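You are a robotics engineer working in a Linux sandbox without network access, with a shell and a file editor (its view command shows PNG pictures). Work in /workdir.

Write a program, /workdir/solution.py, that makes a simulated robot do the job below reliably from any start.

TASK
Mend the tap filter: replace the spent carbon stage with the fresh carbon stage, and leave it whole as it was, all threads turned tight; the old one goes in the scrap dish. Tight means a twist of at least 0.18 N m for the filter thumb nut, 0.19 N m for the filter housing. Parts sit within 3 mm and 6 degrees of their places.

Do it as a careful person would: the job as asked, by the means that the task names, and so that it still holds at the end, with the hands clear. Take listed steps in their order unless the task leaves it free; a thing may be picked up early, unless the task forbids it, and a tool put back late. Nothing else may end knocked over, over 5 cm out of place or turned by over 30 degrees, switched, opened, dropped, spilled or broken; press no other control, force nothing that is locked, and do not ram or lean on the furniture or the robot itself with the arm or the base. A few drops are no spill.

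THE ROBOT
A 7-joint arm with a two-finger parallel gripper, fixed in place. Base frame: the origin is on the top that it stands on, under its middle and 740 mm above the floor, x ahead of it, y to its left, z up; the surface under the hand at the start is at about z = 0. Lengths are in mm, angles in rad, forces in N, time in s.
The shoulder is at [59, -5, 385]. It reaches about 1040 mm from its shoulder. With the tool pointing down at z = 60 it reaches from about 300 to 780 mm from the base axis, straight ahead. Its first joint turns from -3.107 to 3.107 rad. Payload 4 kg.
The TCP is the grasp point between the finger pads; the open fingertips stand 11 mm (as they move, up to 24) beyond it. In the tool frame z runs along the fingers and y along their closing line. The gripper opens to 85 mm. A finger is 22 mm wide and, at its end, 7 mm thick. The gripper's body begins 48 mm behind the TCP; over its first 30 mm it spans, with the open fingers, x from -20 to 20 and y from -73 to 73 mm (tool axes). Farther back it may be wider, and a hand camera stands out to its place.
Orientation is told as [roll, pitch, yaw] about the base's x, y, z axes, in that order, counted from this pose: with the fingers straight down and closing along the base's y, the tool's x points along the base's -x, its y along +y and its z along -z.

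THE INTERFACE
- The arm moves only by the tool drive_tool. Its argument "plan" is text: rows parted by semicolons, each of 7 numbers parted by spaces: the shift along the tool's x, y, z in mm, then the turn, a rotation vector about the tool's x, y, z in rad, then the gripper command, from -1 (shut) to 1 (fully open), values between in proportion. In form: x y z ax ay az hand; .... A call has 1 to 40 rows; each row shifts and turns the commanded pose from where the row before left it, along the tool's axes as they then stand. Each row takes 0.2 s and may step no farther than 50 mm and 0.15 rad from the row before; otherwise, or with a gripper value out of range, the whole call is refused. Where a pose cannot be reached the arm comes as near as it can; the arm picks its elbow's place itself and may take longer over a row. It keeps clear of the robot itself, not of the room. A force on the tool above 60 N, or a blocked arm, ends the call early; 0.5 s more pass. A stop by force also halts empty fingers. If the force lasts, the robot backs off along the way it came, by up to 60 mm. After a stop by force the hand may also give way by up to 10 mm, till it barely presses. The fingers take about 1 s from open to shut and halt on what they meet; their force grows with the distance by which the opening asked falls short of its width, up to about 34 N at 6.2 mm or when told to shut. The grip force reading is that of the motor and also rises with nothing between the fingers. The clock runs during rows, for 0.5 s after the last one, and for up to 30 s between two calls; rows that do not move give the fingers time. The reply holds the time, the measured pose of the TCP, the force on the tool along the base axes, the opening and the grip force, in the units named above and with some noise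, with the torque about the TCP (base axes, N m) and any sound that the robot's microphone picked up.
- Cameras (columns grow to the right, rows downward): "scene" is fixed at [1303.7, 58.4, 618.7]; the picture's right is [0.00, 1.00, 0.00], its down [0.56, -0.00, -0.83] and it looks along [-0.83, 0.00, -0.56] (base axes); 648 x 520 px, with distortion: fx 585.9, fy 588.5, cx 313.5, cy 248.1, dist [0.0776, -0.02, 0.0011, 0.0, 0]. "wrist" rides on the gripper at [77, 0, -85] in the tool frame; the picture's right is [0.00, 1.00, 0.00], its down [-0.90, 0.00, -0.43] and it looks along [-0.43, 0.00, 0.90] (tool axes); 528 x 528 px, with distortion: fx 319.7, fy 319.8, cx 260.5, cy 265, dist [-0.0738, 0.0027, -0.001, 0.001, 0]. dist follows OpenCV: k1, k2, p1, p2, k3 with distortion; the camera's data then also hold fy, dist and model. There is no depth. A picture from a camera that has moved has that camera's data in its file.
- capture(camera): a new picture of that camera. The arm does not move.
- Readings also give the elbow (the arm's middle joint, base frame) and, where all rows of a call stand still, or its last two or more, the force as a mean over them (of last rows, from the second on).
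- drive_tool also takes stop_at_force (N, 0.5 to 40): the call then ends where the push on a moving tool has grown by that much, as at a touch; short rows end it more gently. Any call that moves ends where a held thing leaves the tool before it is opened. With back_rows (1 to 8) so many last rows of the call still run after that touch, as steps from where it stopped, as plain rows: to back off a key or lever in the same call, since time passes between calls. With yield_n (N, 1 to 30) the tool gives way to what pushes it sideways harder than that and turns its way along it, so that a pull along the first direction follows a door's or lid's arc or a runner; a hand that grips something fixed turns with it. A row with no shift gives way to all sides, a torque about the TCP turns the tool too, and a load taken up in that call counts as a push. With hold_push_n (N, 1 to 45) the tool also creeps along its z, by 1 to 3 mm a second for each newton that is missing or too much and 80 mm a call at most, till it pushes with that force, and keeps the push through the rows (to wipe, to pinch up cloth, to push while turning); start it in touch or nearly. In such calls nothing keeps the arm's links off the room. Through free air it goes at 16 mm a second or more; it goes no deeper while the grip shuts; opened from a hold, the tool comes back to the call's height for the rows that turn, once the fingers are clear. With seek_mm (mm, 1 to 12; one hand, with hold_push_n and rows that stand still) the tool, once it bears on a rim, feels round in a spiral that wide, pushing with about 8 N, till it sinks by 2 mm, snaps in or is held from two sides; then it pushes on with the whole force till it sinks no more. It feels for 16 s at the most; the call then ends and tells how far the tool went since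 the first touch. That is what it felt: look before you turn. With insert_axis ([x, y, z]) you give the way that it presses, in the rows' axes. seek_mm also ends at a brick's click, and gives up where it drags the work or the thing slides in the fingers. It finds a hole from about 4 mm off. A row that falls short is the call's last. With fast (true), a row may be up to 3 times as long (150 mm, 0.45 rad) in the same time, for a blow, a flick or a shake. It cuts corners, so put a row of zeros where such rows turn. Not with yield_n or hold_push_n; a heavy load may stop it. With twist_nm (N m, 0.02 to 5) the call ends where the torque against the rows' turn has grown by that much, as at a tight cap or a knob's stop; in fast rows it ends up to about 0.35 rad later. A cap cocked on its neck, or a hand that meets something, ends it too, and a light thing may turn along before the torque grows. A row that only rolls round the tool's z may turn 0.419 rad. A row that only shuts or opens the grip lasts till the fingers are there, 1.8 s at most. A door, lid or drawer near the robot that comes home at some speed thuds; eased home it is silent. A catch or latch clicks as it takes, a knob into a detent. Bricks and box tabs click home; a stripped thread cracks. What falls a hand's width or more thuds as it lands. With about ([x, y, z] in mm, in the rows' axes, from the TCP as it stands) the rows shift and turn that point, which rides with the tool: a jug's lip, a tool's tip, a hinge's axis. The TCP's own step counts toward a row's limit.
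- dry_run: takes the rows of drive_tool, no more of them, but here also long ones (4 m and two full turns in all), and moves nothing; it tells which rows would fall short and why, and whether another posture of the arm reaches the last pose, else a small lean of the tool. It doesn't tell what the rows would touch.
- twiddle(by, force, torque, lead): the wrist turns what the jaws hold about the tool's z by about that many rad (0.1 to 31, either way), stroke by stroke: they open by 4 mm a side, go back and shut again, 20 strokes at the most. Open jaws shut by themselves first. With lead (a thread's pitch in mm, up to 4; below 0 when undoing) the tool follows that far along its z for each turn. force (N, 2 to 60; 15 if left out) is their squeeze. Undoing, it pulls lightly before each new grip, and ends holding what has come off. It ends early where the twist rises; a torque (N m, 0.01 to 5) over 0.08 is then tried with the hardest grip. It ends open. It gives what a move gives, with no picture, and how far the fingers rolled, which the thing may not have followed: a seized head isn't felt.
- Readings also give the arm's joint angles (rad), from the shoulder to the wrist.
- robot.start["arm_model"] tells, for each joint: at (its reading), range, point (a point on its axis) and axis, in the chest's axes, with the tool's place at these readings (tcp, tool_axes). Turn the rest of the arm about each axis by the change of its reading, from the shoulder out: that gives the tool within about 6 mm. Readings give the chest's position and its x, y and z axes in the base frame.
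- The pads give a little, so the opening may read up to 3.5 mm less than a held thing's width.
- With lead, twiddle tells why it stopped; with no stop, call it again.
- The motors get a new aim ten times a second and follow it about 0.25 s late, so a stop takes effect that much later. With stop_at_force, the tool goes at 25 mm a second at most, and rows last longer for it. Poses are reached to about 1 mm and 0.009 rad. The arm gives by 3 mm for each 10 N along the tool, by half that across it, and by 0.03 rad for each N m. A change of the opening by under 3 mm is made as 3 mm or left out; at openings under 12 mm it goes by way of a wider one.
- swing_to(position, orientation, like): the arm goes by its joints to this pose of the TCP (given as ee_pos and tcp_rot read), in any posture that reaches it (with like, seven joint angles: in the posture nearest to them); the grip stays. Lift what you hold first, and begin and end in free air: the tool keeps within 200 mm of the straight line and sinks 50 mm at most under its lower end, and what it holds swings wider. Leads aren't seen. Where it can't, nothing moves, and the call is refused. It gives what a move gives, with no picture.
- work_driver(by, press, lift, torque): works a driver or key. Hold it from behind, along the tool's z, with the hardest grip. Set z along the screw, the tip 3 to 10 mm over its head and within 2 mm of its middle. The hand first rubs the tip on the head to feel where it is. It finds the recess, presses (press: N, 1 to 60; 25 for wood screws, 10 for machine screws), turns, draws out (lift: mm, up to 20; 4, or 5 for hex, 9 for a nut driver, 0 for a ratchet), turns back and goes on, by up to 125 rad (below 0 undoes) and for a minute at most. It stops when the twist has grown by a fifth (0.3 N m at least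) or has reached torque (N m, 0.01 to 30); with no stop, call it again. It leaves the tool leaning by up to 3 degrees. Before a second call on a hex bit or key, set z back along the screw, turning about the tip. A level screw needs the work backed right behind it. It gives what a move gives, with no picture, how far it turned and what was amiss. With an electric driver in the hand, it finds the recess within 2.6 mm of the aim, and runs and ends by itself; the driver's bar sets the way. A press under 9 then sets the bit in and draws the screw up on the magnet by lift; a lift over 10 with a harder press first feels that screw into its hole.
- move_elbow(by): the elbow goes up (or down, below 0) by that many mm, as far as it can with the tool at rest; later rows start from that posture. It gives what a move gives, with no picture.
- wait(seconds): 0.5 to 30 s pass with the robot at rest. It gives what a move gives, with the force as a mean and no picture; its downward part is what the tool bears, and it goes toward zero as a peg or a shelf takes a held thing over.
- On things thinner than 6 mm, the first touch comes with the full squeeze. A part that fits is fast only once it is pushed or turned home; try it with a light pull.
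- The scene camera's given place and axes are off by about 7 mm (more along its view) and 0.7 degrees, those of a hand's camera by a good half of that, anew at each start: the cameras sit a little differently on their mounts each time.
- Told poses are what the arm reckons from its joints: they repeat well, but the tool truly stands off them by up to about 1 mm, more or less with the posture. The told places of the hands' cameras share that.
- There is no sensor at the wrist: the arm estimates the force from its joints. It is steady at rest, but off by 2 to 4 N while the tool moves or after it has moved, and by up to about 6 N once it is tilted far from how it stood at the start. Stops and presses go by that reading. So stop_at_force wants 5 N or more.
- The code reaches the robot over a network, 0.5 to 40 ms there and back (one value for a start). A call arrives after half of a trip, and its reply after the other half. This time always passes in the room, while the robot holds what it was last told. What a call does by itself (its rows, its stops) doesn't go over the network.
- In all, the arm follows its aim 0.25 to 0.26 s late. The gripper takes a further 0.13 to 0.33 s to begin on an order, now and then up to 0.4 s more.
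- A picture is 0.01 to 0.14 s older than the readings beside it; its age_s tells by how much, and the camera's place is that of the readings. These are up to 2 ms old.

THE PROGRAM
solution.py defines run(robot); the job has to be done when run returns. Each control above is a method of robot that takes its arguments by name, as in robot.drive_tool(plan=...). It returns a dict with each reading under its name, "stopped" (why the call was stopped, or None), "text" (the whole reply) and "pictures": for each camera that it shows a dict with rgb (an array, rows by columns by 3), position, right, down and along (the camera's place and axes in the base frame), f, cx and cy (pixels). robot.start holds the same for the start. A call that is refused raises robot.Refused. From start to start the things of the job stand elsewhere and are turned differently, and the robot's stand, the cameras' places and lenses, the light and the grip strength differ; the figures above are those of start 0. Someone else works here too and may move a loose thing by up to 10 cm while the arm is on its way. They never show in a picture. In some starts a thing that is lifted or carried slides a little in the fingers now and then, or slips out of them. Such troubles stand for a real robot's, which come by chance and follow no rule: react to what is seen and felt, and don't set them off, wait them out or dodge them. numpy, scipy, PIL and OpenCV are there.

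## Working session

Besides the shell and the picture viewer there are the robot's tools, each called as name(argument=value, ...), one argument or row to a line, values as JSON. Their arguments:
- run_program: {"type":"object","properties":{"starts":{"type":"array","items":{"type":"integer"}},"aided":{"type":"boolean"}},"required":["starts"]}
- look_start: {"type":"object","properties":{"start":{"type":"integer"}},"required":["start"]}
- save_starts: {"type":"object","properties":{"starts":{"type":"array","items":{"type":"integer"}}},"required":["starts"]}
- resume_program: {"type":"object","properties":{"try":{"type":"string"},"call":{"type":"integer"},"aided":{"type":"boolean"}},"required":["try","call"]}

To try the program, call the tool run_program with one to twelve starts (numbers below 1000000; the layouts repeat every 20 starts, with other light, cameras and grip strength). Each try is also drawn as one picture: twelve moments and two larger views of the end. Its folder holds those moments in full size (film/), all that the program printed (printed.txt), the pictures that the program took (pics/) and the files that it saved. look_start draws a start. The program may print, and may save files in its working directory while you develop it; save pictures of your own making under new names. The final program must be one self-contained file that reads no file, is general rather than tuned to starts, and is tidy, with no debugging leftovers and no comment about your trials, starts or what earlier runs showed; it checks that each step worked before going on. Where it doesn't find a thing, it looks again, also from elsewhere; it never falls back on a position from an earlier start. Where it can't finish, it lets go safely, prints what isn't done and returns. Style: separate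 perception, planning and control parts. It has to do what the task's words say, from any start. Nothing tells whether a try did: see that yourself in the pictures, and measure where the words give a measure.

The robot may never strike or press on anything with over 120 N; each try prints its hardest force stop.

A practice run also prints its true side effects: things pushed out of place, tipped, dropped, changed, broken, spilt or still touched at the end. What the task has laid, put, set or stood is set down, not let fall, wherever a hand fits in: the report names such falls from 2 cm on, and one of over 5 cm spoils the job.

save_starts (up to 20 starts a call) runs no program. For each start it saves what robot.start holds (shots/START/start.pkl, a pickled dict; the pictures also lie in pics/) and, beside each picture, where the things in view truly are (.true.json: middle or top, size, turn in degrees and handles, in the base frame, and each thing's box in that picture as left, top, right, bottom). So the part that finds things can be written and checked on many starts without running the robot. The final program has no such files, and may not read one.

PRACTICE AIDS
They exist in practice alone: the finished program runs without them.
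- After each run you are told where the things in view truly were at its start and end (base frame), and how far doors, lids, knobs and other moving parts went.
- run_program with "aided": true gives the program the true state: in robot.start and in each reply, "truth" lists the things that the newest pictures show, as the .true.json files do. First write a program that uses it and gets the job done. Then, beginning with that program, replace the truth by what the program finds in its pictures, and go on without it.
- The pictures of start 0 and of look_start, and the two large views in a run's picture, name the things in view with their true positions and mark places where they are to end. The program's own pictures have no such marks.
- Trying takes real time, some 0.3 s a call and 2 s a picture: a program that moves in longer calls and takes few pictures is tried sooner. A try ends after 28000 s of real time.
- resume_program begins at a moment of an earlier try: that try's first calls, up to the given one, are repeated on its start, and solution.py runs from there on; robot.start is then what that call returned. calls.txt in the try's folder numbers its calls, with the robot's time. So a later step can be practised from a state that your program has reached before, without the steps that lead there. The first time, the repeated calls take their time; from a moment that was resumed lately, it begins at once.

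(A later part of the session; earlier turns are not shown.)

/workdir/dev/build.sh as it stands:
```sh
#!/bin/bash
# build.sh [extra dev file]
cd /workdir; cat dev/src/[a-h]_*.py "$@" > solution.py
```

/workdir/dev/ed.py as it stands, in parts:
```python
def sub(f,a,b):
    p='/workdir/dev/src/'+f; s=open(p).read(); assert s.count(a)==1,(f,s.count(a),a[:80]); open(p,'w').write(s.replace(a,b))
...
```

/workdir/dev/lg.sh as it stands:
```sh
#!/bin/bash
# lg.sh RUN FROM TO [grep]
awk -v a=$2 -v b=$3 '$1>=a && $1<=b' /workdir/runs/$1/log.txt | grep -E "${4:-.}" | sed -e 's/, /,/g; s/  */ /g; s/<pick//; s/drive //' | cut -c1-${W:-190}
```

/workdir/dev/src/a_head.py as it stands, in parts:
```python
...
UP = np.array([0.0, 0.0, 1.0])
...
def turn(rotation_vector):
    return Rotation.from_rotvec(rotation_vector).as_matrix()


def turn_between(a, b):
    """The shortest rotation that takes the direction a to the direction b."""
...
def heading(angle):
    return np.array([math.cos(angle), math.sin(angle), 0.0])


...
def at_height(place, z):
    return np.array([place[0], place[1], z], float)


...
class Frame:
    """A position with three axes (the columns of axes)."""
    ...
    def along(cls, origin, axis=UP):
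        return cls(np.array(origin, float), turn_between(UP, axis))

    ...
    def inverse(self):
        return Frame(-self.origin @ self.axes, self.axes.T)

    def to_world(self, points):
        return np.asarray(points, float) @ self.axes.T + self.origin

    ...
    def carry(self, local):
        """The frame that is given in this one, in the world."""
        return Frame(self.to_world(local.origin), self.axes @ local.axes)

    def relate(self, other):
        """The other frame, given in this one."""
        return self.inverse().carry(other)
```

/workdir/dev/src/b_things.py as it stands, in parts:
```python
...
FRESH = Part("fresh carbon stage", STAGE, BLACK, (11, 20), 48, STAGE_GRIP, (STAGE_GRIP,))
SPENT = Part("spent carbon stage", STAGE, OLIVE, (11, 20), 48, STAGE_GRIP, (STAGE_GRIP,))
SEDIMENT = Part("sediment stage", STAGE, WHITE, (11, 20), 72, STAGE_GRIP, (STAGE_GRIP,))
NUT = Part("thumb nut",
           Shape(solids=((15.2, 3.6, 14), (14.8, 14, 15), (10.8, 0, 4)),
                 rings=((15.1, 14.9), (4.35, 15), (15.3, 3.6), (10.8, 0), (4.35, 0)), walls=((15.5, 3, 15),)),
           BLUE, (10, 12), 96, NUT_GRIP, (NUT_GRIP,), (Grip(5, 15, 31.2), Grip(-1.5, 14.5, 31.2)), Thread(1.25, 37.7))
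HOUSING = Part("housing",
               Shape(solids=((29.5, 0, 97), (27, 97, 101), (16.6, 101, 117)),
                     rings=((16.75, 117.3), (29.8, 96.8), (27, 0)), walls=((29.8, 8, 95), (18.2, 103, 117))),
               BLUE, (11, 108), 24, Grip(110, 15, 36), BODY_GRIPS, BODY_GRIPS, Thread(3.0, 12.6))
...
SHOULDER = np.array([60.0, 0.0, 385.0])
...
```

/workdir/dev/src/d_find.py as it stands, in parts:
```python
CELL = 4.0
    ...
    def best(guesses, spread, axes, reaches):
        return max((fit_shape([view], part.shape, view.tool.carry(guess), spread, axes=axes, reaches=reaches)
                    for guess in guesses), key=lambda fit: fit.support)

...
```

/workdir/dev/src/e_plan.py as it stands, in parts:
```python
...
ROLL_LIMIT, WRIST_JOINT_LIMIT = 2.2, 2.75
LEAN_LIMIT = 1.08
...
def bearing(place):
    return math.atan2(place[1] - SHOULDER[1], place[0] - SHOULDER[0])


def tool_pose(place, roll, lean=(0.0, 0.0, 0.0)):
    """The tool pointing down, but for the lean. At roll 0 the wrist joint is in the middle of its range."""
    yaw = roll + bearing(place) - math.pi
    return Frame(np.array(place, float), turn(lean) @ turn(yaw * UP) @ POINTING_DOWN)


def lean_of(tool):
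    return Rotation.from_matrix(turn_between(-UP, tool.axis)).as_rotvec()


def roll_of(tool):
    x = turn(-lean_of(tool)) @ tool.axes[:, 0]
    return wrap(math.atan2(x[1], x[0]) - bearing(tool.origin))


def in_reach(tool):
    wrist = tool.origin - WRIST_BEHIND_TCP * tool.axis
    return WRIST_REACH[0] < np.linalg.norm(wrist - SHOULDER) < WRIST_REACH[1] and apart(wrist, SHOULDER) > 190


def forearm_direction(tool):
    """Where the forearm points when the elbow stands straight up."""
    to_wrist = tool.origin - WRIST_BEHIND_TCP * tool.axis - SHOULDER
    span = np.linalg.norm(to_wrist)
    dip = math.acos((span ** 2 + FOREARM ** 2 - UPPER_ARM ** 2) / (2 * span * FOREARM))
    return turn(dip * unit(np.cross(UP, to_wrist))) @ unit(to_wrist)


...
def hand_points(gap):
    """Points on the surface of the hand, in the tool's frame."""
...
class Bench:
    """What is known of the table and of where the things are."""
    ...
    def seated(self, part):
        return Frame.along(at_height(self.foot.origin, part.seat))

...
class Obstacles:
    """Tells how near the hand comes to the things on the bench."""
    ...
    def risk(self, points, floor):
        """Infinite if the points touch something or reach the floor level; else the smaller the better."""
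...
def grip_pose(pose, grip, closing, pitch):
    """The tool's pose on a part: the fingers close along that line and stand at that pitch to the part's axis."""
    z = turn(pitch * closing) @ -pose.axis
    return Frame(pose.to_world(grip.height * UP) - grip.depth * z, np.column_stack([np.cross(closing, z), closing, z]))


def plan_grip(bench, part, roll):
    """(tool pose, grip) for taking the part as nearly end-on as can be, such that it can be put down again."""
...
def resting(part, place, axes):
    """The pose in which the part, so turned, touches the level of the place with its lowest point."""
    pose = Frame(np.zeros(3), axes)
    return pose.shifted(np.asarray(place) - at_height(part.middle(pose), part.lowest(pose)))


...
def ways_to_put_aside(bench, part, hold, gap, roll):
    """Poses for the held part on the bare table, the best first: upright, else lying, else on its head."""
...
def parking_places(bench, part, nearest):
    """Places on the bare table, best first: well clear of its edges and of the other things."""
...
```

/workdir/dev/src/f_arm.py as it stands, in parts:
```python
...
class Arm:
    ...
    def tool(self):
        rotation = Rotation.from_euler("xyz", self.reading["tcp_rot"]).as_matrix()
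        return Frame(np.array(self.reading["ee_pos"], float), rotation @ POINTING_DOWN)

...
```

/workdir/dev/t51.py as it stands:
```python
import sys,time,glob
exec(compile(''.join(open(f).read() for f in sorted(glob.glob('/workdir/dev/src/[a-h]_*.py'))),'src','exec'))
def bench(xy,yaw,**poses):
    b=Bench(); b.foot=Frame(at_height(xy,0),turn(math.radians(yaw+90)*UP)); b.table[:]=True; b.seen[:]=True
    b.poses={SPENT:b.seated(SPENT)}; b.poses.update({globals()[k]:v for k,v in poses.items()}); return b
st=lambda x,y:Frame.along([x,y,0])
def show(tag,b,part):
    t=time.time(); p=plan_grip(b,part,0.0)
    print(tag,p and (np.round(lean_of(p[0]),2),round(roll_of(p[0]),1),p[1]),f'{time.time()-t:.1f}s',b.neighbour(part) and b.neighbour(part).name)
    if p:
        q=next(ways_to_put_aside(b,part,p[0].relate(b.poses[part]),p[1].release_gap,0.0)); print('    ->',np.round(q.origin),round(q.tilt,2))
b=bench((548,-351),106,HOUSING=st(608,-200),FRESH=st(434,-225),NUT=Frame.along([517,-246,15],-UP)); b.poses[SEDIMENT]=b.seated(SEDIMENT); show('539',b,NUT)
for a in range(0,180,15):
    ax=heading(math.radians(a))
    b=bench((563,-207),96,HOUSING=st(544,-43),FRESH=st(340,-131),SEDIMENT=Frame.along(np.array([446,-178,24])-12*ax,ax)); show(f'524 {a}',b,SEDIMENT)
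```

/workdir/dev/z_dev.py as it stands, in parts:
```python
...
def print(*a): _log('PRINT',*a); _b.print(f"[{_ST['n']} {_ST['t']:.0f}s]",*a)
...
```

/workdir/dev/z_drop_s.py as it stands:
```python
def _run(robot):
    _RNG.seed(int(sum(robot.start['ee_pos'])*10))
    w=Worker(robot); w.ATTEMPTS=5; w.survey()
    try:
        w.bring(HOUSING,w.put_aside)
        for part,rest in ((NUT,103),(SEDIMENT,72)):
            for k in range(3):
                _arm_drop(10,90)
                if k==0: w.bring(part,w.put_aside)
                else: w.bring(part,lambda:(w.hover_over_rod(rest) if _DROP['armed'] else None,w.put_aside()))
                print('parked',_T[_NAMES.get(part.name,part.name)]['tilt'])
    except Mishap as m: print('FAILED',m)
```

run_program(
  starts=[539,521,532,546],
  aided=true,
)

```text
start 539: the program ran to its end; ended at 1606 s after 1007 calls; force stops 0; side effects: filter nut on the floor; picture: runs/040_start539/film.png
truly, at the start (base frame, mm): filter foot middle [525.0, -354.0, 62.0], turned 106.0 degrees; mineral stage middle [547.0, -351.0, 36.0], turned 106.0 degrees; fresh carbon stage middle [434.0, -225.0, 12.0], turned 12.0 degrees; sediment stage middle [547.0, -351.0, 84.0], turned 106.0 degrees; filter housing middle [547.0, -351.0, 83.0], turned 106.0 degrees; spent carbon stage middle [547.0, -351.0, 60.0], turned 106.0 degrees; filter scrap top [564.0, -38.0, 5.0], turned 171.0 degrees; scrap dish middle [564.0, -38.0, 13.0], turned 171.0 degrees; leaflet middle [229.0, -409.0, 133.0], turned 132.0 degrees
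truly, at the end (base frame, mm): filter foot middle [525.0, -354.0, 62.0], turned 106.0 degrees; mineral stage middle [548.0, -351.0, 36.0], turned 106.0 degrees; fresh carbon stage middle [434.0, -225.0, 12.0], turned 12.0 degrees; sediment stage middle [548.0, -351.0, 84.0], turned 106.0 degrees; filter housing middle [528.0, -172.0, 59.0], turned -164.0 degrees; spent carbon stage middle [548.0, -351.0, 60.0], turned 106.0 degrees; filter scrap top [564.0, -38.0, 5.0], turned 171.0 degrees; scrap dish middle [564.0, -38.0, 13.0], turned 171.0 degrees; leaflet middle [229.0, -409.0, 133.0], turned 132.0 degrees
[255 362s] DROP thumb nut at 27 -> 104 z 8 tilt 0
[255 362s] Thumb nut: dropped.
[348 506s] Thumb nut: the fingers find no way to it.
[412 593s] parked 0
[432 615s] DROP thumb nut at 63 -> 90 z 8 tilt 180
[432 615s] Thumb nut: dropped.
[521 743s] parked 0
[541 764s] DROP thumb nut at 52 -> 845 z -724 tilt 90
[541 764s] Thumb nut: dropped.
[648 953s] Thumb nut: the thumb nut is nowhere to be seen.
[816 1260s] Thumb nut: the thumb nut is nowhere to be seen.
[886 1386s] Thumb nut: the thumb nut is nowhere to be seen.
[1005 1599s] Thumb nut: the thumb nut is nowhere to be seen.
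[1007 1606s] FAILED too many mishaps with the thumb nut

start 521: the program ran to its end; ended at 934 s after 638 calls; force stops 0; side effects: none; picture: runs/040_start521/film.png
truly, at the start (base frame, mm): filter foot middle [424.0, 214.0, 62.0], turned 66.0 degrees; mineral stage middle [443.0, 201.0, 36.0], turned 66.0 degrees; fresh carbon stage middle [589.0, 288.0, 12.0], turned 10.0 degrees; sediment stage middle [443.0, 201.0, 84.0], turned 66.0 degrees; filter housing middle [443.0, 201.0, 83.0], turned 66.0 degrees; spent carbon stage middle [443.0, 201.0, 60.0], turned 66.0 degrees; filter scrap top [642.0, 446.0, 5.0], turned 40.0 degrees; leaflet middle [346.0, 561.0, 133.0], turned 27.0 degrees; scrap dish middle [642.0, 446.0, 13.0], turned 40.0 degrees
truly, at the end (base frame, mm): filter foot middle [424.0, 213.0, 62.0], turned 65.0 degrees; mineral stage middle [443.0, 200.0, 36.0], turned 65.0 degrees; fresh carbon stage middle [589.0, 288.0, 12.0], turned 10.0 degrees; sediment stage middle [443.0, 200.0, 84.0], turned 65.0 degrees; filter thumb nut middle [593.0, 176.0, 8.0], turned -21.0 degrees; filter housing middle [453.0, 36.0, 59.0], turned 67.0 degrees; spent carbon stage middle [443.0, 200.0, 60.0], turned 65.0 degrees; filter scrap top [642.0, 446.0, 5.0], turned 40.0 degrees; scrap dish middle [642.0, 446.0, 13.0], turned 40.0 degrees
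[248 368s] DROP thumb nut at 87 -> 54 z 32 tilt 180
[248 368s] Thumb nut: dropped.
[357 526s] Thumb nut: it does not come to stand upright.
[450 658s] Thumb nut: it does not come to stand upright.
[543 794s] Thumb nut: it does not come to stand upright.
[636 930s] Thumb nut: it does not come to stand upright.
[638 934s] FAILED too many mishaps with the thumb nut

start 532: the program ran to its end; ended at 959 s after 690 calls; force stops 0; side effects: none; picture: runs/040_start532/film.png
truly, at the start (base frame, mm): filter foot middle [523.0, 227.0, 62.0], turned -7.0 degrees; mineral stage middle [516.0, 205.0, 36.0], turned -7.0 degrees; fresh carbon stage middle [713.0, 83.0, 12.0], turned 40.0 degrees; sediment stage middle [516.0, 205.0, 84.0], turned -7.0 degrees; filter housing middle [516.0, 205.0, 83.0], turned -7.0 degrees; spent carbon stage middle [516.0, 205.0, 60.0], turned -7.0 degrees; filter scrap top [738.0, 275.0, 5.0], turned -24.0 degrees
truly, at the end (base frame, mm): filter foot middle [521.0, 227.0, 62.0], turned -7.0 degrees; mineral stage middle [515.0, 205.0, 36.0], turned -7.0 degrees; fresh carbon stage middle [713.0, 83.0, 12.0], turned 40.0 degrees; sediment stage middle [600.0, 80.0, 12.0], turned -92.0 degrees; filter thumb nut middle [420.0, 88.0, 8.0], turned -4.0 degrees; filter housing middle [376.0, 291.0, 59.0], turned 73.0 degrees; spent carbon stage middle [515.0, 205.0, 60.0], turned -7.0 degrees; filter scrap top [738.0, 275.0, 5.0], turned -24.0 degrees; scrap dish middle [738.0, 275.0, 13.0], turned -24.0 degrees
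[261 390s] DROP thumb nut at 86 -> 150 z 8 tilt 180
[261 390s] Thumb nut: dropped.
[352 526s] parked 0
[372 549s] DROP thumb nut at 41 -> 47 z 33 tilt 10
[372 549s] Thumb nut: dropped.
[437 633s] parked 0
[457 655s] DROP thumb nut at 62 -> 135 z 8 tilt 0
[457 655s] Thumb nut: dropped.
[500 717s] parked 0
[519 741s] DROP sediment stage at 74 -> 153 z 12 tilt 180
[519 741s] Sediment stage: dropped.
[552 780s] parked 180
[572 803s] DROP sediment stage at 42 -> 100 z 24 tilt 90
[572 803s] Sediment stage: dropped.
[637 895s] parked 180
[657 918s] DROP sediment stage at 21 -> 182 z 12 tilt 180
[657 918s] Sediment stage: dropped.
[690 959s] parked 180

start 546: the program ran to its end; ended at 1079 s after 764 calls; force stops 0; side effects: none; picture: runs/040_start546/film.png
truly, at the start (base frame, mm): filter foot middle [496.0, 72.0, 62.0], turned 104.0 degrees; mineral stage middle [519.0, 74.0, 36.0], turned 104.0 degrees; fresh carbon stage middle [667.0, 235.0, 12.0], turned -37.0 degrees; sediment stage middle [519.0, 74.0, 84.0], turned 104.0 degrees; filter thumb nut middle [519.0, 74.0, 103.0], turned 104.0 degrees; filter housing middle [519.0, 74.0, 83.0], turned 104.0 degrees; spent carbon stage middle [519.0, 74.0, 60.0], turned 104.0 degrees; filter scrap top [704.0, 406.0, 5.0], turned 25.0 degrees; leaflet middle [361.0, 345.0, 133.0], turned 48.0 degrees
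truly, at the end (base frame, mm): filter foot middle [496.0, 72.0, 62.0], turned 105.0 degrees; mineral stage middle [519.0, 75.0, 36.0], turned 105.0 degrees; fresh carbon stage middle [667.0, 235.0, 12.0], turned -37.0 degrees; sediment stage middle [519.0, 75.0, 84.0], turned 105.0 degrees; filter thumb nut middle [651.0, 131.0, 8.0], turned -178.0 degrees; filter housing middle [483.0, -88.0, 59.0], turned 166.0 degrees; spent carbon stage middle [519.0, 75.0, 60.0], turned 105.0 degrees; filter scrap top [704.0, 406.0, 5.0], turned 25.0 degrees; scrap dish middle [704.0, 406.0, 13.0], turned 25.0 degrees; leaflet middle [361.0, 345.0, 133.0], turned 48.0 degrees
[250 363s] DROP thumb nut at 23 -> 93 z 8 tilt 0
[250 363s] Thumb nut: dropped.
[292 419s] parked 0
[312 441s] DROP thumb nut at 77 -> 90 z 8 tilt 0
[312 441s] Thumb nut: dropped.
[354 498s] parked 0
[374 520s] DROP thumb nut at 88 -> 130 z 8 tilt 180
[374 520s] Thumb nut: dropped.
[483 675s] Thumb nut: it does not come to stand upright.
[576 808s] Thumb nut: it does not come to stand upright.
[669 942s] Thumb nut: it does not come to stand upright.
[762 1076s] Thumb nut: it does not come to stand upright.
[764 1079s] FAILED too many mishaps with the thumb nut
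```

```bash
cd /workdir; W=170 dev/lg.sh 040_start546 374 490 'confirm |plan_grip|PRINT|lower_onto |track '; echo; W=170 dev/lg.sh 040_start521 248 360 'confirm |plan_grip|PRINT|lower_onto '; grep -n "def plan_grip" -A 18 dev/src/e_plan.py
```

```text
 374 519.7 PRINT DROP thumb nut at 88 -> 130 z 8 tilt 180
 374 519.7 PRINT Thumb nut: dropped.
 392 543.7 confirm thumb nut True (0.93,0.93) mid [651.2,83.7,7.5] tilt 180 T [650.0,83.0,8.0] tilt 180 yaw 104.0
 392 543.7 plan_grip thumb nut lean [0.0,0.0,0.0] roll -0.1 h 5
 397 561.2 track thumb nut True (0.93,0.93) [651.3,83.3,15.0] ax [0.0,-0.0,-1.0] T [650.0,83.0,8.0] tilt 180 yaw 104.0
 409 576.2 feel<descend<lower_onto p [651.8,131.8,36.3] r [0.002,-0.002,-2.355] F [0.0,0.6,1.0] tq -0.06 g 32.0 j [-0.2,0.4] {'stop_at_force': 7.0}
 410 578.7 lower_onto True goal [652.0,132.0,15.0] at [651.7,131.4,15.0]
 414 582.4 track thumb nut True (0.93,0.93) [651.6,131.7,15.0] ax [-0.0,0.0,-1.0] T [651.0,131.0,8.0] tilt 180 yaw 149.0
 414 582.4 plan_grip thumb nut lean [0.0,0.0,0.0] roll 0.6 h 5
 420 592.9 track thumb nut True (0.93,0.93) [651.7,131.6,15.0] ax [-0.0,0.0,-1.0] T [651.0,131.0,8.0] tilt 180 yaw 149.0
 432 606.6 feel<descend<lower_onto p [652.6,132.8,36.5] r [-0.006,0.004,-2.313] F [0.3,-0.4,-0.4] tq 0.08 g 32.0 j [-0.2,0.4] {'stop_at_force': 7.0}
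 433 609.1 lower_onto True goal [652.0,132.0,15.0] at [652.9,132.5,15.1]
 437 612.8 track thumb nut True (0.93,0.93) [651.9,132.7,15.0] ax [-0.0,0.0,-1.0] T [652.0,132.0,8.0] tilt 180 yaw 151.0
 437 612.8 plan_grip thumb nut lean [0.0,0.0,0.0] roll 0.6 h 5
 443 623.2 track thumb nut True (0.93,0.93) [652.0,132.4,15.0] ax [-0.0,0.0,-1.0] T [652.0,132.0,8.0] tilt 180 yaw 151.0
 455 638.0 feel<descend<lower_onto p [651.9,131.4,36.5] r [-0.003,0.003,-2.335] F [0.6,-1.2,0.3] tq 0.17 g 32.0 j [-0.2,0.4] {'stop_at_force': 7.0}
 456 640.4 lower_onto True goal [652.0,132.0,15.0] at [652.6,132.2,15.1]
 460 644.2 track thumb nut True (0.93,0.93) [652.7,132.2,15.0] ax [-0.0,-0.0,-1.0] T [652.0,132.0,8.0] tilt 180 yaw 150.0
 460 644.2 plan_grip thumb nut lean [0.0,0.0,0.0] roll 0.6 h 5
 466 655.0 track thumb nut True (0.93,0.93) [652.9,132.1,15.0] ax [-0.0,-0.0,-1.0] T [652.0,132.0,8.0] tilt 180 yaw 150.0
 478 669.0 feel<descend<lower_onto p [652.8,132.5,36.5] r [0.002,0.0,-2.356] F [1.2,0.5,0.1] tq 0.17 g 32.0 j [-0.2,0.4] {'stop_at_force': 7.0}
 479 671.5 lower_onto True goal [652.0,132.0,15.0] at [652.9,132.4,14.7]
 483 675.4 track thumb nut True (0.93,0.93) [652.4,132.3,15.0] ax [-0.0,0.0,-1.0] T [651.0,132.0,8.0] tilt 180 yaw 149.0
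 483 675.4 PRINT Thumb nut: it does not come to stand upright.
 485 679.1 plan_grip thumb nut lean [0.0,0.0,0.0] roll 0.6 h 5
 485 679.1 plan_grip thumb nut lean [0.0,0.0,0.0] roll 0.6 h 5
 490 694.8 track thumb nut True (0.93,0.93) [652.2,132.3,15.0] ax [-0.0,0.0,-1.0] T [651.0,132.0,8.0] tilt 180 yaw 149.0

 248 368.1 PRINT DROP thumb nut at 87 -> 54 z 32 tilt 180
 248 368.1 PRINT Thumb nut: dropped.
 266 392.4 confirm thumb nut True (0.9,0.9) mid [491.9,180.2,31.0] tilt 180 T [493.0,180.0,32.0] tilt 180 yaw 13.0
 266 392.4 plan_grip thumb nut lean [0.0,0.0,0.0] roll -0.7 h 5
 283 424.4 feel<descend<lower_onto p [591.6,176.4,36.7] r [0.002,0.002,2.466] F [-2.1,-0.5,0.8] tq -0.02 g 31.2 j [0.1,-0.9] {'stop_at_force': 7.0}
 284 427.0 lower_onto True goal [592.0,176.0,15.0] at [592.8,176.4,14.4]
 288 430.9 plan_grip thumb nut lean [0.0,0.0,0.0] roll -0.3 h 5
 306 456.5 feel<descend<lower_onto p [591.6,176.4,37.0] r [-0.004,0.0,3.14] F [-0.6,0.3,0.1] tq 0.12 g 31.6 j [-0.0,-0.3] {'stop_at_force': 7.0}
 307 459.0 lower_onto True goal [592.0,176.0,15.0] at [592.3,176.4,15.1]
 311 462.7 plan_grip thumb nut lean [0.0,0.0,0.0] roll -0.3 h 5
 329 488.1 feel<descend<lower_onto p [591.8,176.5,36.3] r [0.004,-0.007,3.107] F [-1.2,0.4,0.7] tq 0.0 g 31.6 j [-0.0,-0.4] {'stop_at_force': 7.0}
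 330 490.6 lower_onto True goal [592.0,176.0,15.0] at [592.5,176.4,15.1]
 334 494.3 plan_grip thumb nut lean [0.0,0.0,0.0] roll -0.4 h 5
 352 519.3 feel<descend<lower_onto p [590.5,176.1,35.7] r [-0.005,0.0,3.142] F [-2.2,-0.3,0.5] tq -0.08 g 31.6 j [-0.0,-0.3] {'stop_at_force': 7.0}
 353 521.8 lower_onto True goal [592.0,176.0,15.0] at [591.8,176.4,15.1]
 357 525.5 PRINT Thumb nut: it does not come to stand upright.
 359 529.3 plan_grip thumb nut lean [0.0,0.0,0.0] roll -0.3 h 5
 359 529.3 plan_grip thumb nut lean [0.0,0.0,0.0] roll -0.3 h 5
256:def plan_grip(bench, part, roll):
257-    """(tool pose, grip) for taking the part as nearly end-on as can be, such that it can be put down again."""
258-    obstacles, pose = Obstacles(bench, without=part), bench.poses[part]
259-    level_line = unit(np.cross(UP, pose.axis) + 1e-6 * pose.axes[:, 0])
260-    closings = [turn(angle * pose.axis) @ level_line for angle in np.arange(0, math.tau, math.tau / 24)]
261-    pitches = [0] if bench.on_rod(part) else [0, *np.outer((12, 25, 38, 45, 60, 90, 115, 135, 142), (1, -1)).flat, 180]
262-    floor, options = part.lowest(pose), []
263-    for (rank, grip), pitch in product(enumerate(part.grips(pose)), np.radians(pitches)):
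264-        tools = [grip_pose(pose, grip, closing, pitch) for closing in closings if abs(closing[2]) < 0.52]
265-        best = best_of((pose_cost(obstacles, tool, grip.opening, floor, roll) + 3 * abs(tool.axes[2, 1]), tool)
266-                       for tool in tools)
267-        if best and not part.shape.contains(pose.relate(best[1]).to_world(hand_points(round(grip.opening))), 4).any():
268-            options.append((best[0] + 8 * abs(pitch) + 0.5 * rank, best[1], grip))
269-    for _, tool, grip in sorted(options, key=lambda option: option[0]):
270-        if pose.tilt < 0.1 or any(ways_to_put_aside(bench, part, tool.relate(pose), grip.release_gap, roll)):
271-            return tool, grip
272-    return None
273-
274-
```

```bash
cd /workdir; python3 - <<'EOF'
import sys; sys.path.insert(0,'/workdir/dev')
from ed import *
sub('e_plan.py','''            options.append((best[0] + 8 * abs(pitch) + 0.5 * rank, best[1], grip))
''','''            last_resort = pitch > 3     # gripped from behind, it can be moved but not turned over
            options.append((best[0] + 8 * abs(pitch) + 0.5 * rank + 50 * last_resort, best[1], grip))
''')
EOF
cat >> dev/t51.py <<'EOF'
b=bench((519,75),105,HOUSING=st(483,-88),FRESH=st(667,235),NUT=Frame.along([651,131,15],-UP)); b.poses[SEDIMENT]=b.seated(SEDIMENT); show('546',b,NUT)
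b=bench((443,200),65,HOUSING=st(453,36),FRESH=st(589,288),NUT=Frame.along([593,176,15],-UP)); b.poses[SEDIMENT]=b.seated(SEDIMENT); show('521',b,NUT)
EOF
python3 dev/t51.py | grep -A1 -E '^(539|546|521)' | cut -c1-150; awk 'length>120' dev/src/*.py; dev/build.sh dev/z_dev.py dev/z_drop.py dev/z_drop_s.py
```

```text
539 (array([0., 0., 0.]), 1.8, Grip(height=5, depth=15, width=31.2)) 1.5s fresh carbon stage
    -> [ 376. -364.   15.] 3.14
--
546 (array([0.64, 0.17, 0.  ]), -1.5, Grip(height=-1.5, depth=14.5, width=31.2)) 2.5s fresh carbon stage
    -> [472. 254.  15.] 1.57
521 (array([0.64, 0.17, 0.  ]), -1.6, Grip(height=-1.5, depth=14.5, width=31.2)) 1.8s fresh carbon stage
    -> [578. 125.  15.] 1.57
```

run_program(
  starts=[521,546,549,555],
  aided=true,
)

```text
start 521: the program ran to its end; ended at 999 s after 699 calls; force stops 0; side effects: none; picture: runs/041_start521/film.png
truly, at the start (base frame, mm): filter foot middle [424.0, 214.0, 62.0], turned 66.0 degrees; mineral stage middle [443.0, 201.0, 36.0], turned 66.0 degrees; fresh carbon stage middle [589.0, 288.0, 12.0], turned 10.0 degrees; sediment stage middle [443.0, 201.0, 84.0], turned 66.0 degrees; filter housing middle [443.0, 201.0, 83.0], turned 66.0 degrees; spent carbon stage middle [443.0, 201.0, 60.0], turned 66.0 degrees; filter scrap top [642.0, 446.0, 5.0], turned 40.0 degrees; leaflet middle [346.0, 561.0, 133.0], turned 27.0 degrees; scrap dish middle [642.0, 446.0, 13.0], turned 40.0 degrees
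truly, at the end (base frame, mm): filter foot middle [424.0, 213.0, 62.0], turned 66.0 degrees; mineral stage middle [443.0, 201.0, 36.0], turned 66.0 degrees; fresh carbon stage middle [589.0, 288.0, 12.0], turned 10.0 degrees; sediment stage middle [443.0, 201.0, 84.0], turned 66.0 degrees; filter thumb nut middle [592.0, 176.0, 8.0], turned 60.0 degrees; filter housing middle [448.0, 35.0, 59.0], turned 66.0 degrees; spent carbon stage middle [443.0, 201.0, 60.0], turned 66.0 degrees; filter scrap top [642.0, 446.0, 5.0], turned 40.0 degrees; scrap dish middle [642.0, 446.0, 13.0], turned 40.0 degrees
[247 358s] DROP thumb nut at 87 -> 83 z 8 tilt 0
[247 358s] Thumb nut: dropped.
[289 414s] parked 0
[309 439s] DROP thumb nut at 85 -> 81 z 8 tilt 180
[309 439s] Thumb nut: dropped.
[418 596s] Thumb nut: it does not come to stand upright.
[511 731s] Thumb nut: it does not come to stand upright.
[604 864s] Thumb nut: it does not come to stand upright.
[697 995s] Thumb nut: it does not come to stand upright.
[699 999s] FAILED too many mishaps with the thumb nut

start 546: the program ran to its end; ended at 4079 s after 2451 calls; force stops 0; side effects: filter sieve on the floor; picture: runs/041_start546/film.png
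truly, at the start (base frame, mm): filter foot middle [496.0, 72.0, 62.0], turned 104.0 degrees; mineral stage middle [519.0, 74.0, 36.0], turned 104.0 degrees; fresh carbon stage middle [667.0, 235.0, 12.0], turned -37.0 degrees; sediment stage middle [519.0, 74.0, 84.0], turned 104.0 degrees; filter thumb nut middle [519.0, 74.0, 103.0], turned 104.0 degrees; filter housing middle [519.0, 74.0, 83.0], turned 104.0 degrees; spent carbon stage middle [519.0, 74.0, 60.0], turned 104.0 degrees; filter scrap top [704.0, 406.0, 5.0], turned 25.0 degrees; leaflet middle [361.0, 345.0, 133.0], turned 48.0 degrees
truly, at the end (base frame, mm): filter foot middle [496.0, 72.0, 62.0], turned 105.0 degrees; mineral stage middle [519.0, 75.0, 36.0], turned 105.0 degrees; fresh carbon stage middle [636.0, 168.0, 12.0], turned -37.0 degrees; filter thumb nut middle [539.0, 223.0, 8.0], turned 61.0 degrees; filter housing middle [483.0, -87.0, 59.0], turned 168.0 degrees; spent carbon stage middle [519.0, 75.0, 60.0], turned 105.0 degrees; filter scrap top [704.0, 406.0, 5.0], turned 25.0 degrees; leaflet middle [361.0, 345.0, 133.0], turned 48.0 degrees; scrap dish middle [704.0, 406.0, 13.0], turned 25.0 degrees
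[249 374s] DROP thumb nut at 23 -> 270 z 8 tilt 180
[249 374s] Thumb nut: dropped.
[342 532s] Thumb nut: the fingers find no way to it.
[458 708s] Thumb nut: it has been moved.
[505 773s] parked 0
[525 795s] DROP thumb nut at 73 -> 103 z 8 tilt 180
[525 795s] Thumb nut: dropped.
[633 953s] parked 0
[653 974s] DROP thumb nut at 84 -> 134 z 8 tilt 180
[653 974s] Thumb nut: dropped.
[760 1131s] parked 0
[779 1155s] DROP sediment stage at 62 -> 137 z 12 tilt 180
[779 1155s] Sediment stage: dropped.
[812 1192s] parked 180
[832 1214s] DROP sediment stage at 74 -> 72 z 24 tilt 137
[832 1214s] Sediment stage: dropped.
[924 1348s] parked 180
[944 1371s] DROP sediment stage at 21 -> 1918 z -716 tilt 90
[944 1371s] Sediment stage: dropped.
[1328 2051s] Sediment stage: the sediment stage is nowhere to be seen.
[1731 2776s] Sediment stage: the sediment stage is nowhere to be seen.
[2088 3412s] Sediment stage: the sediment stage is nowhere to be seen.
[2448 4071s] Sediment stage: the sediment stage is nowhere to be seen.
[2451 4079s] FAILED too many mishaps with the sediment stage

start 549: the program ran to its end; ended at 1072 s after 707 calls; force stops 0; side effects: none; picture: runs/041_start549/film.png
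truly, at the start (base frame, mm): filter foot middle [605.0, -190.0, 62.0], turned 141.0 degrees; mineral stage middle [622.0, -175.0, 36.0], turned 141.0 degrees; fresh carbon stage middle [401.0, -236.0, 12.0], turned -51.0 degrees; sediment stage middle [622.0, -175.0, 84.0], turned 141.0 degrees; filter thumb nut middle [622.0, -175.0, 103.0], turned 141.0 degrees; filter housing middle [622.0, -175.0, 83.0], turned 141.0 degrees; spent carbon stage middle [622.0, -175.0, 60.0], turned 141.0 degrees; filter scrap top [345.0, -121.0, 5.0], turned 144.0 degrees; leaflet middle [288.0, -442.0, 133.0], turned 117.0 degrees; scrap dish middle [345.0, -121.0, 13.0], turned 144.0 degrees
truly, at the end (base frame, mm): filter foot middle [605.0, -190.0, 62.0], turned 141.0 degrees; mineral stage middle [622.0, -175.0, 36.0], turned 141.0 degrees; fresh carbon stage middle [401.0, -236.0, 12.0], turned -51.0 degrees; sediment stage middle [622.0, -175.0, 84.0], turned 141.0 degrees; filter thumb nut middle [552.0, -204.0, 11.0], turned 168.0 degrees; filter housing middle [512.0, -53.0, 59.0], turned -144.0 degrees; spent carbon stage middle [622.0, -175.0, 60.0], turned 141.0 degrees; filter scrap top [345.0, -121.0, 5.0], turned 144.0 degrees; scrap dish middle [345.0, -121.0, 13.0], turned 144.0 degrees; leaflet middle [288.0, -442.0, 133.0], turned 117.0 degrees
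[249 370s] DROP thumb nut at 78 -> 76 z 11 tilt 30
[249 370s] Thumb nut: dropped.
[342 516s] Thumb nut: the fingers find no way to it.
[460 694s] Thumb nut: the fingers find no way to it.
[578 874s] Thumb nut: the fingers find no way to it.
[705 1066s] Thumb nut: the fingers find no way to it.
[707 1072s] FAILED too many mishaps with the thumb nut

start 555: the program ran to its end; ended at 525 s after 369 calls; force stops 0; side effects: none; picture: runs/041_start555/film.png
truly, at the start (base frame, mm): filter foot middle [112.0, -569.0, 62.0], turned 89.0 degrees; mineral stage middle [135.0, -573.0, 36.0], turned 89.0 degrees; fresh carbon stage middle [250.0, -332.0, 12.0], turned 8.0 degrees; sediment stage middle [135.0, -573.0, 84.0], turned 89.0 degrees; filter housing middle [135.0, -573.0, 83.0], turned 89.0 degrees; spent carbon stage middle [135.0, -573.0, 60.0], turned 89.0 degrees; filter scrap top [47.0, -247.0, 5.0], turned 81.0 degrees; leaflet middle [-165.0, -509.0, 133.0], turned 83.0 degrees; scrap dish middle [47.0, -247.0, 13.0], turned 81.0 degrees
truly, at the end (base frame, mm): filter foot middle [112.0, -569.0, 62.0], turned 89.0 degrees; mineral stage middle [135.0, -573.0, 36.0], turned 89.0 degrees; fresh carbon stage middle [250.0, -332.0, 12.0], turned 8.0 degrees; sediment stage middle [135.0, -573.0, 84.0], turned 89.0 degrees; filter thumb nut middle [132.0, -522.0, 32.0], turned 145.0 degrees; filter housing middle [265.0, -473.0, 59.0], turned 163.0 degrees; spent carbon stage middle [135.0, -573.0, 60.0], turned 89.0 degrees; filter scrap top [47.0, -247.0, 5.0], turned 81.0 degrees; leaflet middle [-165.0, -509.0, 133.0], turned 83.0 degrees; scrap dish middle [47.0, -247.0, 13.0], turned 81.0 degrees
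[245 360s] DROP thumb nut at 39 -> 161 z 8 tilt 0
[245 360s] Thumb nut: dropped.
[287 419s] parked 0
[307 442s] DROP thumb nut at 33 -> 51 z 32 tilt 0
[307 442s] Thumb nut: dropped.
[334 482s] Thumb nut: it has been moved.
[345 496s] Thumb nut: it has been moved.
[356 509s] Thumb nut: it has been moved.
[367 522s] Thumb nut: it has been moved.
[369 525s] FAILED too many mishaps with the thumb nut
```

```bash
cd /workdir; W=170 dev/lg.sh 041_start521 309 380 'confirm |plan_grip|PRINT|lower_onto [TF]'; echo; W=190 dev/lg.sh 041_start549 249 300 'confirm |plan_grip|PRINT|track '; echo;  W=190 dev/lg.sh 041_start555 307 346 'confirm |plan_grip|PRINT|track |PIC|feel'; echo; W=170 dev/lg.sh 041_start546 249 460 'confirm |plan_grip|PRINT|lower_onto [TF]' | cut -c1-140
```

```text
 309 439.4 PRINT DROP thumb nut at 85 -> 81 z 8 tilt 180
 309 439.4 PRINT Thumb nut: dropped.
 327 462.8 confirm thumb nut True (0.93,0.93) mid [503.3,147.5,7.5] tilt 180 T [504.0,148.0,8.0] tilt 180 yaw 72.0
 327 462.8 plan_grip thumb nut lean [0.0,0.0,0.0] roll -1.1 h 5
 345 496.8 lower_onto True goal [592.0,176.0,15.0] at [592.5,176.7,15.1]
 349 500.5 plan_grip thumb nut lean [0.0,0.0,0.0] roll -0.3 h 5
 368 529.9 lower_onto True goal [592.0,176.0,15.0] at [592.1,176.3,15.0]
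 372 533.6 plan_grip thumb nut lean [0.0,0.0,0.0] roll -0.2 h 5

 249 370.1 PRINT DROP thumb nut at 78 -> 76 z 11 tilt 30
 249 370.1 PRINT Thumb nut: dropped.
 267 392.7 confirm thumb nut True (0.48,0.48) mid [551.8,-203.5,11.7] tilt 28 T [552.0,-204.0,11.0] tilt 30 yaw 168.0
 267 392.7 plan_grip None
 282 417.3 confirm thumb nut True (0.49,0.49) mid [552.0,-203.3,11.7] tilt 29 T [552.0,-204.0,11.0] tilt 30 yaw 168.0
 282 417.3 plan_grip None
 297 441.3 confirm thumb nut True (0.5,0.5) mid [551.9,-203.7,11.6] tilt 28 T [552.0,-204.0,11.0] tilt 30 yaw 168.0
 297 441.3 plan_grip None

 307 442.1 PRINT DROP thumb nut at 33 -> 51 z 32 tilt 0
 307 442.1 PRINT Thumb nut: dropped.
 313 448.6 PIC 51 from_hand<look_down_on<lookouts
 316 452.6 PIC 52 from_hand<look_down_on<confirm
 319 456.4 PIC 53 from_hand<look_down_on<look_round
 322 461.4 PIC 54 from_hand<look_down_on<look_round
 325 466.4 PIC 55 from_hand<look_down_on<look_round
 325 466.4 confirm thumb nut True (0.56,0.56) mid [131.4,-522.0,31.7] tilt 0 T [132.0,-522.0,32.0] tilt 0 yaw 145.0
 325 466.4 plan_grip thumb nut lean [0.0,0.0,0.0] roll -0.1 h 9
 330 478.0 PIC 56 from_hand<hover_over<take
 330 478.0 track thumb nut True (0.56,0.56) [131.0,-522.1,24.2] ax [0.0,0.0,1.0] T [132.0,-522.0,32.0] tilt 0 yaw 145.0
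 332 481.3 feel<descend<take p [131.5,-521.8,49.1] r [0.003,0.002,1.571] F [1.4,0.7,2.9] tq -0.07 g 50.4 j [-0.1,-0.3] {'stop_at_force': 9.0}
 334 482.3 PIC 57 from_hand<take
 334 482.3 PRINT Thumb nut: it has been moved.
 336 486.2 plan_grip thumb nut lean [0.0,0.0,0.0] roll -0.1 h 9
 336 486.2 plan_grip thumb nut lean [0.0,0.0,0.0] roll -0.1 h 9
 341 491.2 PIC 58 from_hand<hover_over<take
 341 491.2 track thumb nut True (0.56,0.56) [131.2,-521.7,24.2] ax [0.0,0.0,1.0] T [132.0,-522.0,32.0] tilt 0 yaw 145.0
 343 494.5 feel<descend<take p [131.5,-522.5,49.1] r [-0.001,0.0,1.572] F [1.1,0.3,3.1] tq 0.1 g 50.4 j [-0.1,-0.3] {'stop_at_force': 9.0}
 345 495.5 PIC 59 from_hand<take
 345 495.5 PRINT Thumb nut: it has been moved.

 249 373.8 PRINT DROP thumb nut at 23 -> 270 z 8 tilt 180
 249 373.8 PRINT Thumb nut: dropped.
 267 398.1 confirm thumb nut True (0.9,0.9) mid [753.0,215.4,7.5] tilt 180 T [752.0,214.0,8.0] tilt 180 yaw 105.0
 267 398.1 plan_grip None
 282 424.1 confirm thumb nut True (0.92,0.92) mid [753.0,215.2,7.5] tilt 180 T [752.0,214.0,8.0] tilt 180 yaw 105.0
 282 424.1 plan_grip None
 297 450.7 confirm thumb nut True (0.89,0.89) mid [752.9,215.3,7.5] tilt 180 T [752.0,214.0,8.0] tilt 180 yaw 105.0
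 297 450.7 plan_grip None
 312 478.3 confirm thumb nut True (0.91,0.91) mid [753.1,215.1,7.5] tilt 180 T [752.0,214.0,8.0] tilt 180 yaw 105.0
 312 478.3 plan_grip None
 327 505.5 confirm thumb nut True (0.9,0.9) mid [753.2,215.3,7.5] tilt 180 T [752.0,214.0,8.0] tilt 180 yaw 105.0
 327 505.5 plan_grip None
 342 532.4 confirm thumb nut True (0.92,0.92) mid [753.0,215.3,7.5] tilt 180 T [752.0,214.0,8.0] tilt 180 yaw 105.0
 342 532.4 PRINT Thumb nut: the fingers find no way to it.
 344 538.7 plan_grip None
 344 538.7 plan_grip fresh carbon stage lean [0.0,0.0,0.0] roll 0.2 h 14
 364 567.9 lower_onto True goal [636.0,168.0,0.0] at [636.3,167.9,0.0]
 384 594.5 confirm thumb nut True (0.91,0.91) mid [752.8,215.3,7.5] tilt 180 T [752.0,214.0,8.0] tilt 180 yaw 105.0
 384 594.5 plan_grip thumb nut lean [0.66,0.0,0.0] roll -1.9 h -1.5
 404 631.2 lower_onto True goal [543.2,217.2,15.2] at [542.5,217.5,15.6]
 408 634.8 plan_grip thumb nut lean [-0.47,-0.22,0.0] roll -1.6 h 9
 428 667.4 lower_onto True goal [542.4,219.8,7.0] at [542.7,219.2,6.6]
 448 692.1 confirm thumb nut True (0.63,0.63) mid [546.8,215.3,7.5] tilt 0 T [546.0,215.0,8.0] tilt 0 yaw 117.0
 448 692.1 plan_grip thumb nut lean [0.0,0.0,0.0] roll 1.7 h 9
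 458 708.1 PRINT Thumb nut: it has been moved.
 460 712.4 plan_grip thumb nut lean [0.0,0.0,0.0] roll 0.4 h 9
 460 712.4 plan_grip thumb nut lean [0.0,0.0,0.0] roll 1.7 h 9
```

View /workdir/runs/041_start521/map.png

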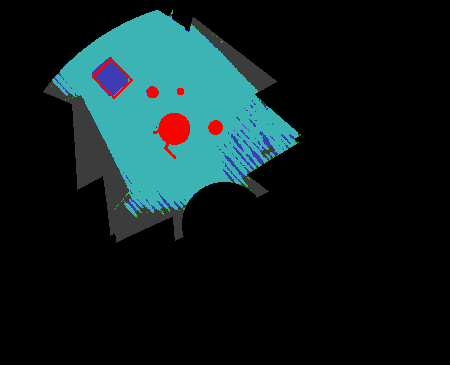

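```bash
cd /workdir; cat > dev/t52.py <<'EOF'
import sys,time,glob
exec(compile(''.join(open(f).read() for f in sorted(glob.glob('/workdir/dev/src/[a-h]_*.py'))),'src','exec'))
st=lambda x,y:Frame.along([x,y,0])
def bench(run,xy,yaw,dish,**poses):
    b=Bench(); b.foot=Frame(at_height(xy,0),turn(math.radians(yaw+90)*UP))
    im=cv2.imread(f'runs/{run}/map.png')[::-1,::-1].astype(int); red=im[...,2]==255
    b.table=(im[...,0]>=120)|red; b.seen=im[...,2]>0; b.terrain=np.minimum(1.7*CELL*ndimage.distance_transform_edt(~b.table),270)
    b.dish=Frame(at_height(dish,0),turn(math.radians(dish[2])*UP))
    b.poses={SPENT:b.seated(SPENT),SEDIMENT:b.seated(SEDIMENT)}; b.poses.update({globals()[k]:v for k,v in poses.items()}); return b
def show(tag,b,part):
    t=time.time(); p=plan_grip(b,part,0.0)
    print(tag,p and (np.round(lean_of(p[0]),2),round(roll_of(p[0]),1),p[1]),f'{time.time()-t:.1f}s')
    if p:
        q=next(ways_to_put_aside(b,part,p[0].relate(b.poses[part]),p[1].release_gap,0.0)); print('    ->',np.round(q.origin),round(q.tilt,2))
if __name__=='__main__':
    for spin in (0,0.1,0.2,1,2):
        b=bench('041_start521',(443,201),66,(642,446,40),HOUSING=st(448,35),FRESH=st(589,288),NUT=Frame(np.array([592,176,15.]),turn(spin*UP)@turn([math.pi,0,0]))); show(f'521 {spin}',b,NUT)
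    print([np.round(p) for p in parking_places(b,NUT,480)])
    ax=turn([0,0,0])@UP
    for a in range(0,360,45):
        axis=turn(0.5*heading(math.radians(a)))@UP
        b=bench('041_start549',(622,-175),141,(345,-121,144),HOUSING=st(512,-53),FRESH=st(401,-236),NUT=Frame.along(np.array([552,-204,11.6])-7.5*axis,axis)); show(f'549 {a} {np.round(axis,2)}',b,NUT)
EOF
python3 dev/t52.py | cut -c1-170; W=220 dev/lg.sh 041_start521 345 352 'track|plan_grip'; W=260 dev/lg.sh 041_start549 249 268 'candid'
```

```text
521 0 (array([0., 0., 0.]), -0.3, Grip(height=5, depth=15, width=31.2)) 5.7s
    -> [592. 176.  15.] 3.14
521 0.1 (array([0., 0., 0.]), -0.2, Grip(height=5, depth=15, width=31.2)) 5.8s
    -> [592. 176.  15.] 3.14
521 0.2 (array([0., 0., 0.]), -0.1, Grip(height=5, depth=15, width=31.2)) 5.5s
    -> [592. 176.  15.] 3.14
521 1 (array([0., 0., 0.]), -0.4, Grip(height=5, depth=15, width=31.2)) 5.4s
    -> [592. 176.  15.] 3.14
521 2 (array([0., 0., 0.]), -0.2, Grip(height=5, depth=15, width=31.2)) 5.3s
    -> [592. 176.  15.] 3.14
[array([592., 176.,   0.]), array([572., 128.,   0.]), array([496., 344.,   0.]), array([624., 136.,   0.]), array([640., 192.,   0.])]
549 0 [ 0.   -0.48  0.88] None 0.1s
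549 45 [ 0.34 -0.34  0.88] None 0.1s
549 90 [ 0.48 -0.    0.88] None 0.1s
549 135 [0.34 0.34 0.88] None 0.1s
549 180 [0.   0.48 0.88] None 0.1s
549 225 [-0.34  0.34  0.88] None 0.1s
549 270 [-0.48  0.    0.88] None 0.1s
549 315 [-0.34 -0.34  0.88] None 0.1s
 349 500.5 track thumb nut True (0.93,0.93) [592.6,175.5,15.0] ax [0.0,-0.0,-1.0] T [593.0,176.0,8.0] tilt 180 yaw 75.0
 349 500.5 plan_grip thumb nut lean [0.0,0.0,0.0] roll -0.3 h 5
 255 376.1 candidates thumb nut 0.64 [550.6,-190.2,15.2] ax [0.186,-0.983,0.0]; 0.62 [556.5,-194.9,15.2] ax [-0.498,-0.867,0.0]; 0.58 [558.8,-198.1,15.2] ax [-0.781,-0.625,0.0] T [552.0,-204.0,11.0] tilt 30 yaw 168.0
 258 379.2 candidates thumb nut 0.53 [550.7,-205.2,0.0] ax [0.0,0.0,1.0]; 0.53 [562.1,-203.3,15.2] ax [-0.999,-0.04,0.0]; 0.49 [559.0,-214.6,15.2] ax [-0.35,0.937,0.0] T [552.0,-204.0,11.0] tilt 30 yaw 168.0
```

```bash
cd /workdir; cat > dev/t53.py <<'EOF'
exec(open('dev/t52.py').read().split("if __name__")[0])
import collections
b=bench('041_start521',(443,201),66,(642,446,40),HOUSING=st(448,35),FRESH=st(589,288),NUT=Frame(np.array([592,176,15.]),turn([math.pi,0,0])))
def why(ob,tool,gap,floor):
    lean,wr=np.linalg.norm(lean_of(tool)),roll_of(tool)
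    if lean>LEAN_LIMIT: return 'lean'
    if abs(wr)>ROLL_LIMIT: return 'roll'
    if not in_reach(tool): return 'reach'
    a,s,_=forearm_direction(tool)@tool_pose(tool.origin,0.0,lean_of(tool)).axes
    if lean>.3 and a<.12: return 'ahead'
    if lean>.3 and abs(wr+math.atan2(s,a))>WRIST_JOINT_LIMIT: return 'j7'
    p=tool.to_world(hand_points(round(gap)))
    if p[:,2].min()<floor+1: return 'floor'
    return 'hit' if not math.isfinite(ob.risk(p,floor)) else 'OK'
ob=Obstacles(b,NUT); pose=b.poses[NUT]
for grip in NUT.head_grips:
  for pd in (135,-135,142,-142):
    tools=[grip_pose(pose,grip,heading(a),math.radians(pd)) for a in np.arange(0,math.tau,math.tau/24)]
    c=collections.Counter(why(ob,t,grip.opening,0) for t in tools); print(grip.height,pd,dict(c))
    if c['OK']:
        hold=tools[0].relate(pose)
        for place in [*parking_places(b,NUT,480),*(at_height(SHOULDER+r*heading(0.1),0) for r in (400,450,500,550,600,650))]:
            cc=collections.Counter()
            for angle,spin in product(np.arange(0,math.tau,math.tau/24),np.arange(0,math.tau,math.tau/72)):
                axis=heading(bearing(place)+angle); q=resting(NUT,place,turn(spin*axis)@turn_between(UP,axis)); t=q.carry(hold.inverse())
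                if abs(t.axes[2,1])<.05 and t.axis[2]<0: cc[why(ob,t,grip.release_gap,0)]+=1
            print('     ',np.round(place[:2]),dict(cc))
EOF
python3 dev/t53.py | cut -c1-150
```

```text
5 135 {'floor': 7, 'ahead': 2, 'roll': 7, 'reach': 8}
5 -135 {'floor': 7, 'roll': 7, 'reach': 1, 'ahead': 9}
5 142 {'floor': 9, 'ahead': 2, 'roll': 7, 'reach': 6}
5 -142 {'floor': 8, 'roll': 7, 'ahead': 9}
-1.5 135 {'floor': 7, 'ahead': 2, 'roll': 7, 'reach': 8}
-1.5 -135 {'OK': 7, 'roll': 7, 'reach': 1, 'ahead': 9}
      [592. 176.] {'roll': 7, 'ahead': 2, 'floor': 7, 'reach': 8}
      [572. 128.] {'roll': 7, 'ahead': 2, 'floor': 8, 'reach': 7}
      [496. 344.] {'roll': 7, 'ahead': 2, 'floor': 7, 'reach': 8}
      [624. 136.] {'roll': 7, 'ahead': 2, 'floor': 6, 'reach': 9}
      [640. 192.] {'roll': 7, 'floor': 6, 'reach': 10, 'ahead': 1}
      [458.  40.] {'roll': 7, 'ahead': 4, 'floor': 13}
      [508.  45.] {'roll': 7, 'ahead': 4, 'floor': 13}
      [558.  50.] {'roll': 7, 'ahead': 2, 'floor': 10, 'reach': 5}
      [607.  55.] {'roll': 7, 'ahead': 2, 'floor': 8, 'reach': 7}
      [657.  60.] {'roll': 7, 'ahead': 2, 'floor': 6, 'reach': 9}
      [707.  65.] {'roll': 7, 'floor': 6, 'reach': 11}
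-1.5 142 {'hit': 3, 'OK': 6, 'ahead': 2, 'roll': 7, 'reach': 6}
      [592. 176.] {'ahead': 9, 'floor': 6, 'reach': 2, 'roll': 7}
      [572. 128.] {'ahead': 9, 'floor': 8, 'roll': 7}
      [496. 344.] {'ahead': 9, 'floor': 6, 'reach': 2, 'roll': 7}
      [624. 136.] {'ahead': 9, 'floor': 6, 'reach': 2, 'roll': 7}
      [640. 192.] {'ahead': 9, 'floor': 4, 'reach': 4, 'roll': 7}
      [458.  40.] {'reach': 3, 'ahead': 8, 'j7': 6, 'roll': 7}
      [508.  45.] {'reach': 1, 'ahead': 10, 'j7': 2, 'hit': 3, 'roll': 7, 'OK': 1}
      [558.  50.] {'ahead': 10, 'OK': 6, 'roll': 7, 'j7': 1}
      [607.  55.] {'ahead': 9, 'OK': 6, 'reach': 2, 'roll': 7}
      [657.  60.] {'ahead': 9, 'OK': 4, 'reach': 4, 'roll': 7}
      [707.  65.] {'ahead': 8, 'OK': 4, 'reach': 5, 'roll': 7}
-1.5 -142 {'OK': 8, 'roll': 7, 'ahead': 9}
      [592. 176.] {'roll': 7, 'ahead': 2, 'floor': 6, 'reach': 9}
      [572. 128.] {'roll': 7, 'ahead': 2, 'floor': 8, 'reach': 7}
      [496. 344.] {'roll': 7, 'ahead': 2, 'floor': 6, 'reach': 9}
      [624. 136.] {'roll': 7, 'ahead': 2, 'floor': 6, 'reach': 9}
      [640. 192.] {'roll': 7, 'ahead': 2, 'floor': 4, 'reach': 11}
      [458.  40.] {'roll': 7, 'ahead': 4, 'floor': 13}
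      [508.  45.] {'roll': 7, 'ahead': 4, 'floor': 10, 'reach': 3}
      [558.  50.] {'roll': 7, 'ahead': 3, 'floor': 7, 'reach': 7}
      [607.  55.] {'roll': 7, 'ahead': 2, 'floor': 6, 'reach': 9}
      [657.  60.] {'roll': 7, 'ahead': 2, 'floor': 4, 'reach': 11}
      [707.  65.] {'roll': 7, 'ahead': 1, 'floor': 4, 'reach': 12}
```

```bash
cd /workdir; python3 - <<'EOF'
import cv2,numpy as np,glob,json
def pics(run):
    fs=sorted(glob.glob(f'runs/{run}/pics/*.png'),key=lambda f:int(f.split('/')[-1].split('_')[0])); P=json.load(open(f'runs/{run}/log.json')); return fs[len(fs)-len(P):],P
a,P=pics('041_start555'); b,Q=pics('041_start549')
i=[k for k,q in enumerate(Q) if q['n']==258][0]
ims=[cv2.imread(f)[100:460,84:444] for f in (a[56],a[57],b[i],b[i+2])]
cv2.imwrite('/tmp/v.png',np.hstack(ims))
EOF
```

```text
(no output)
```

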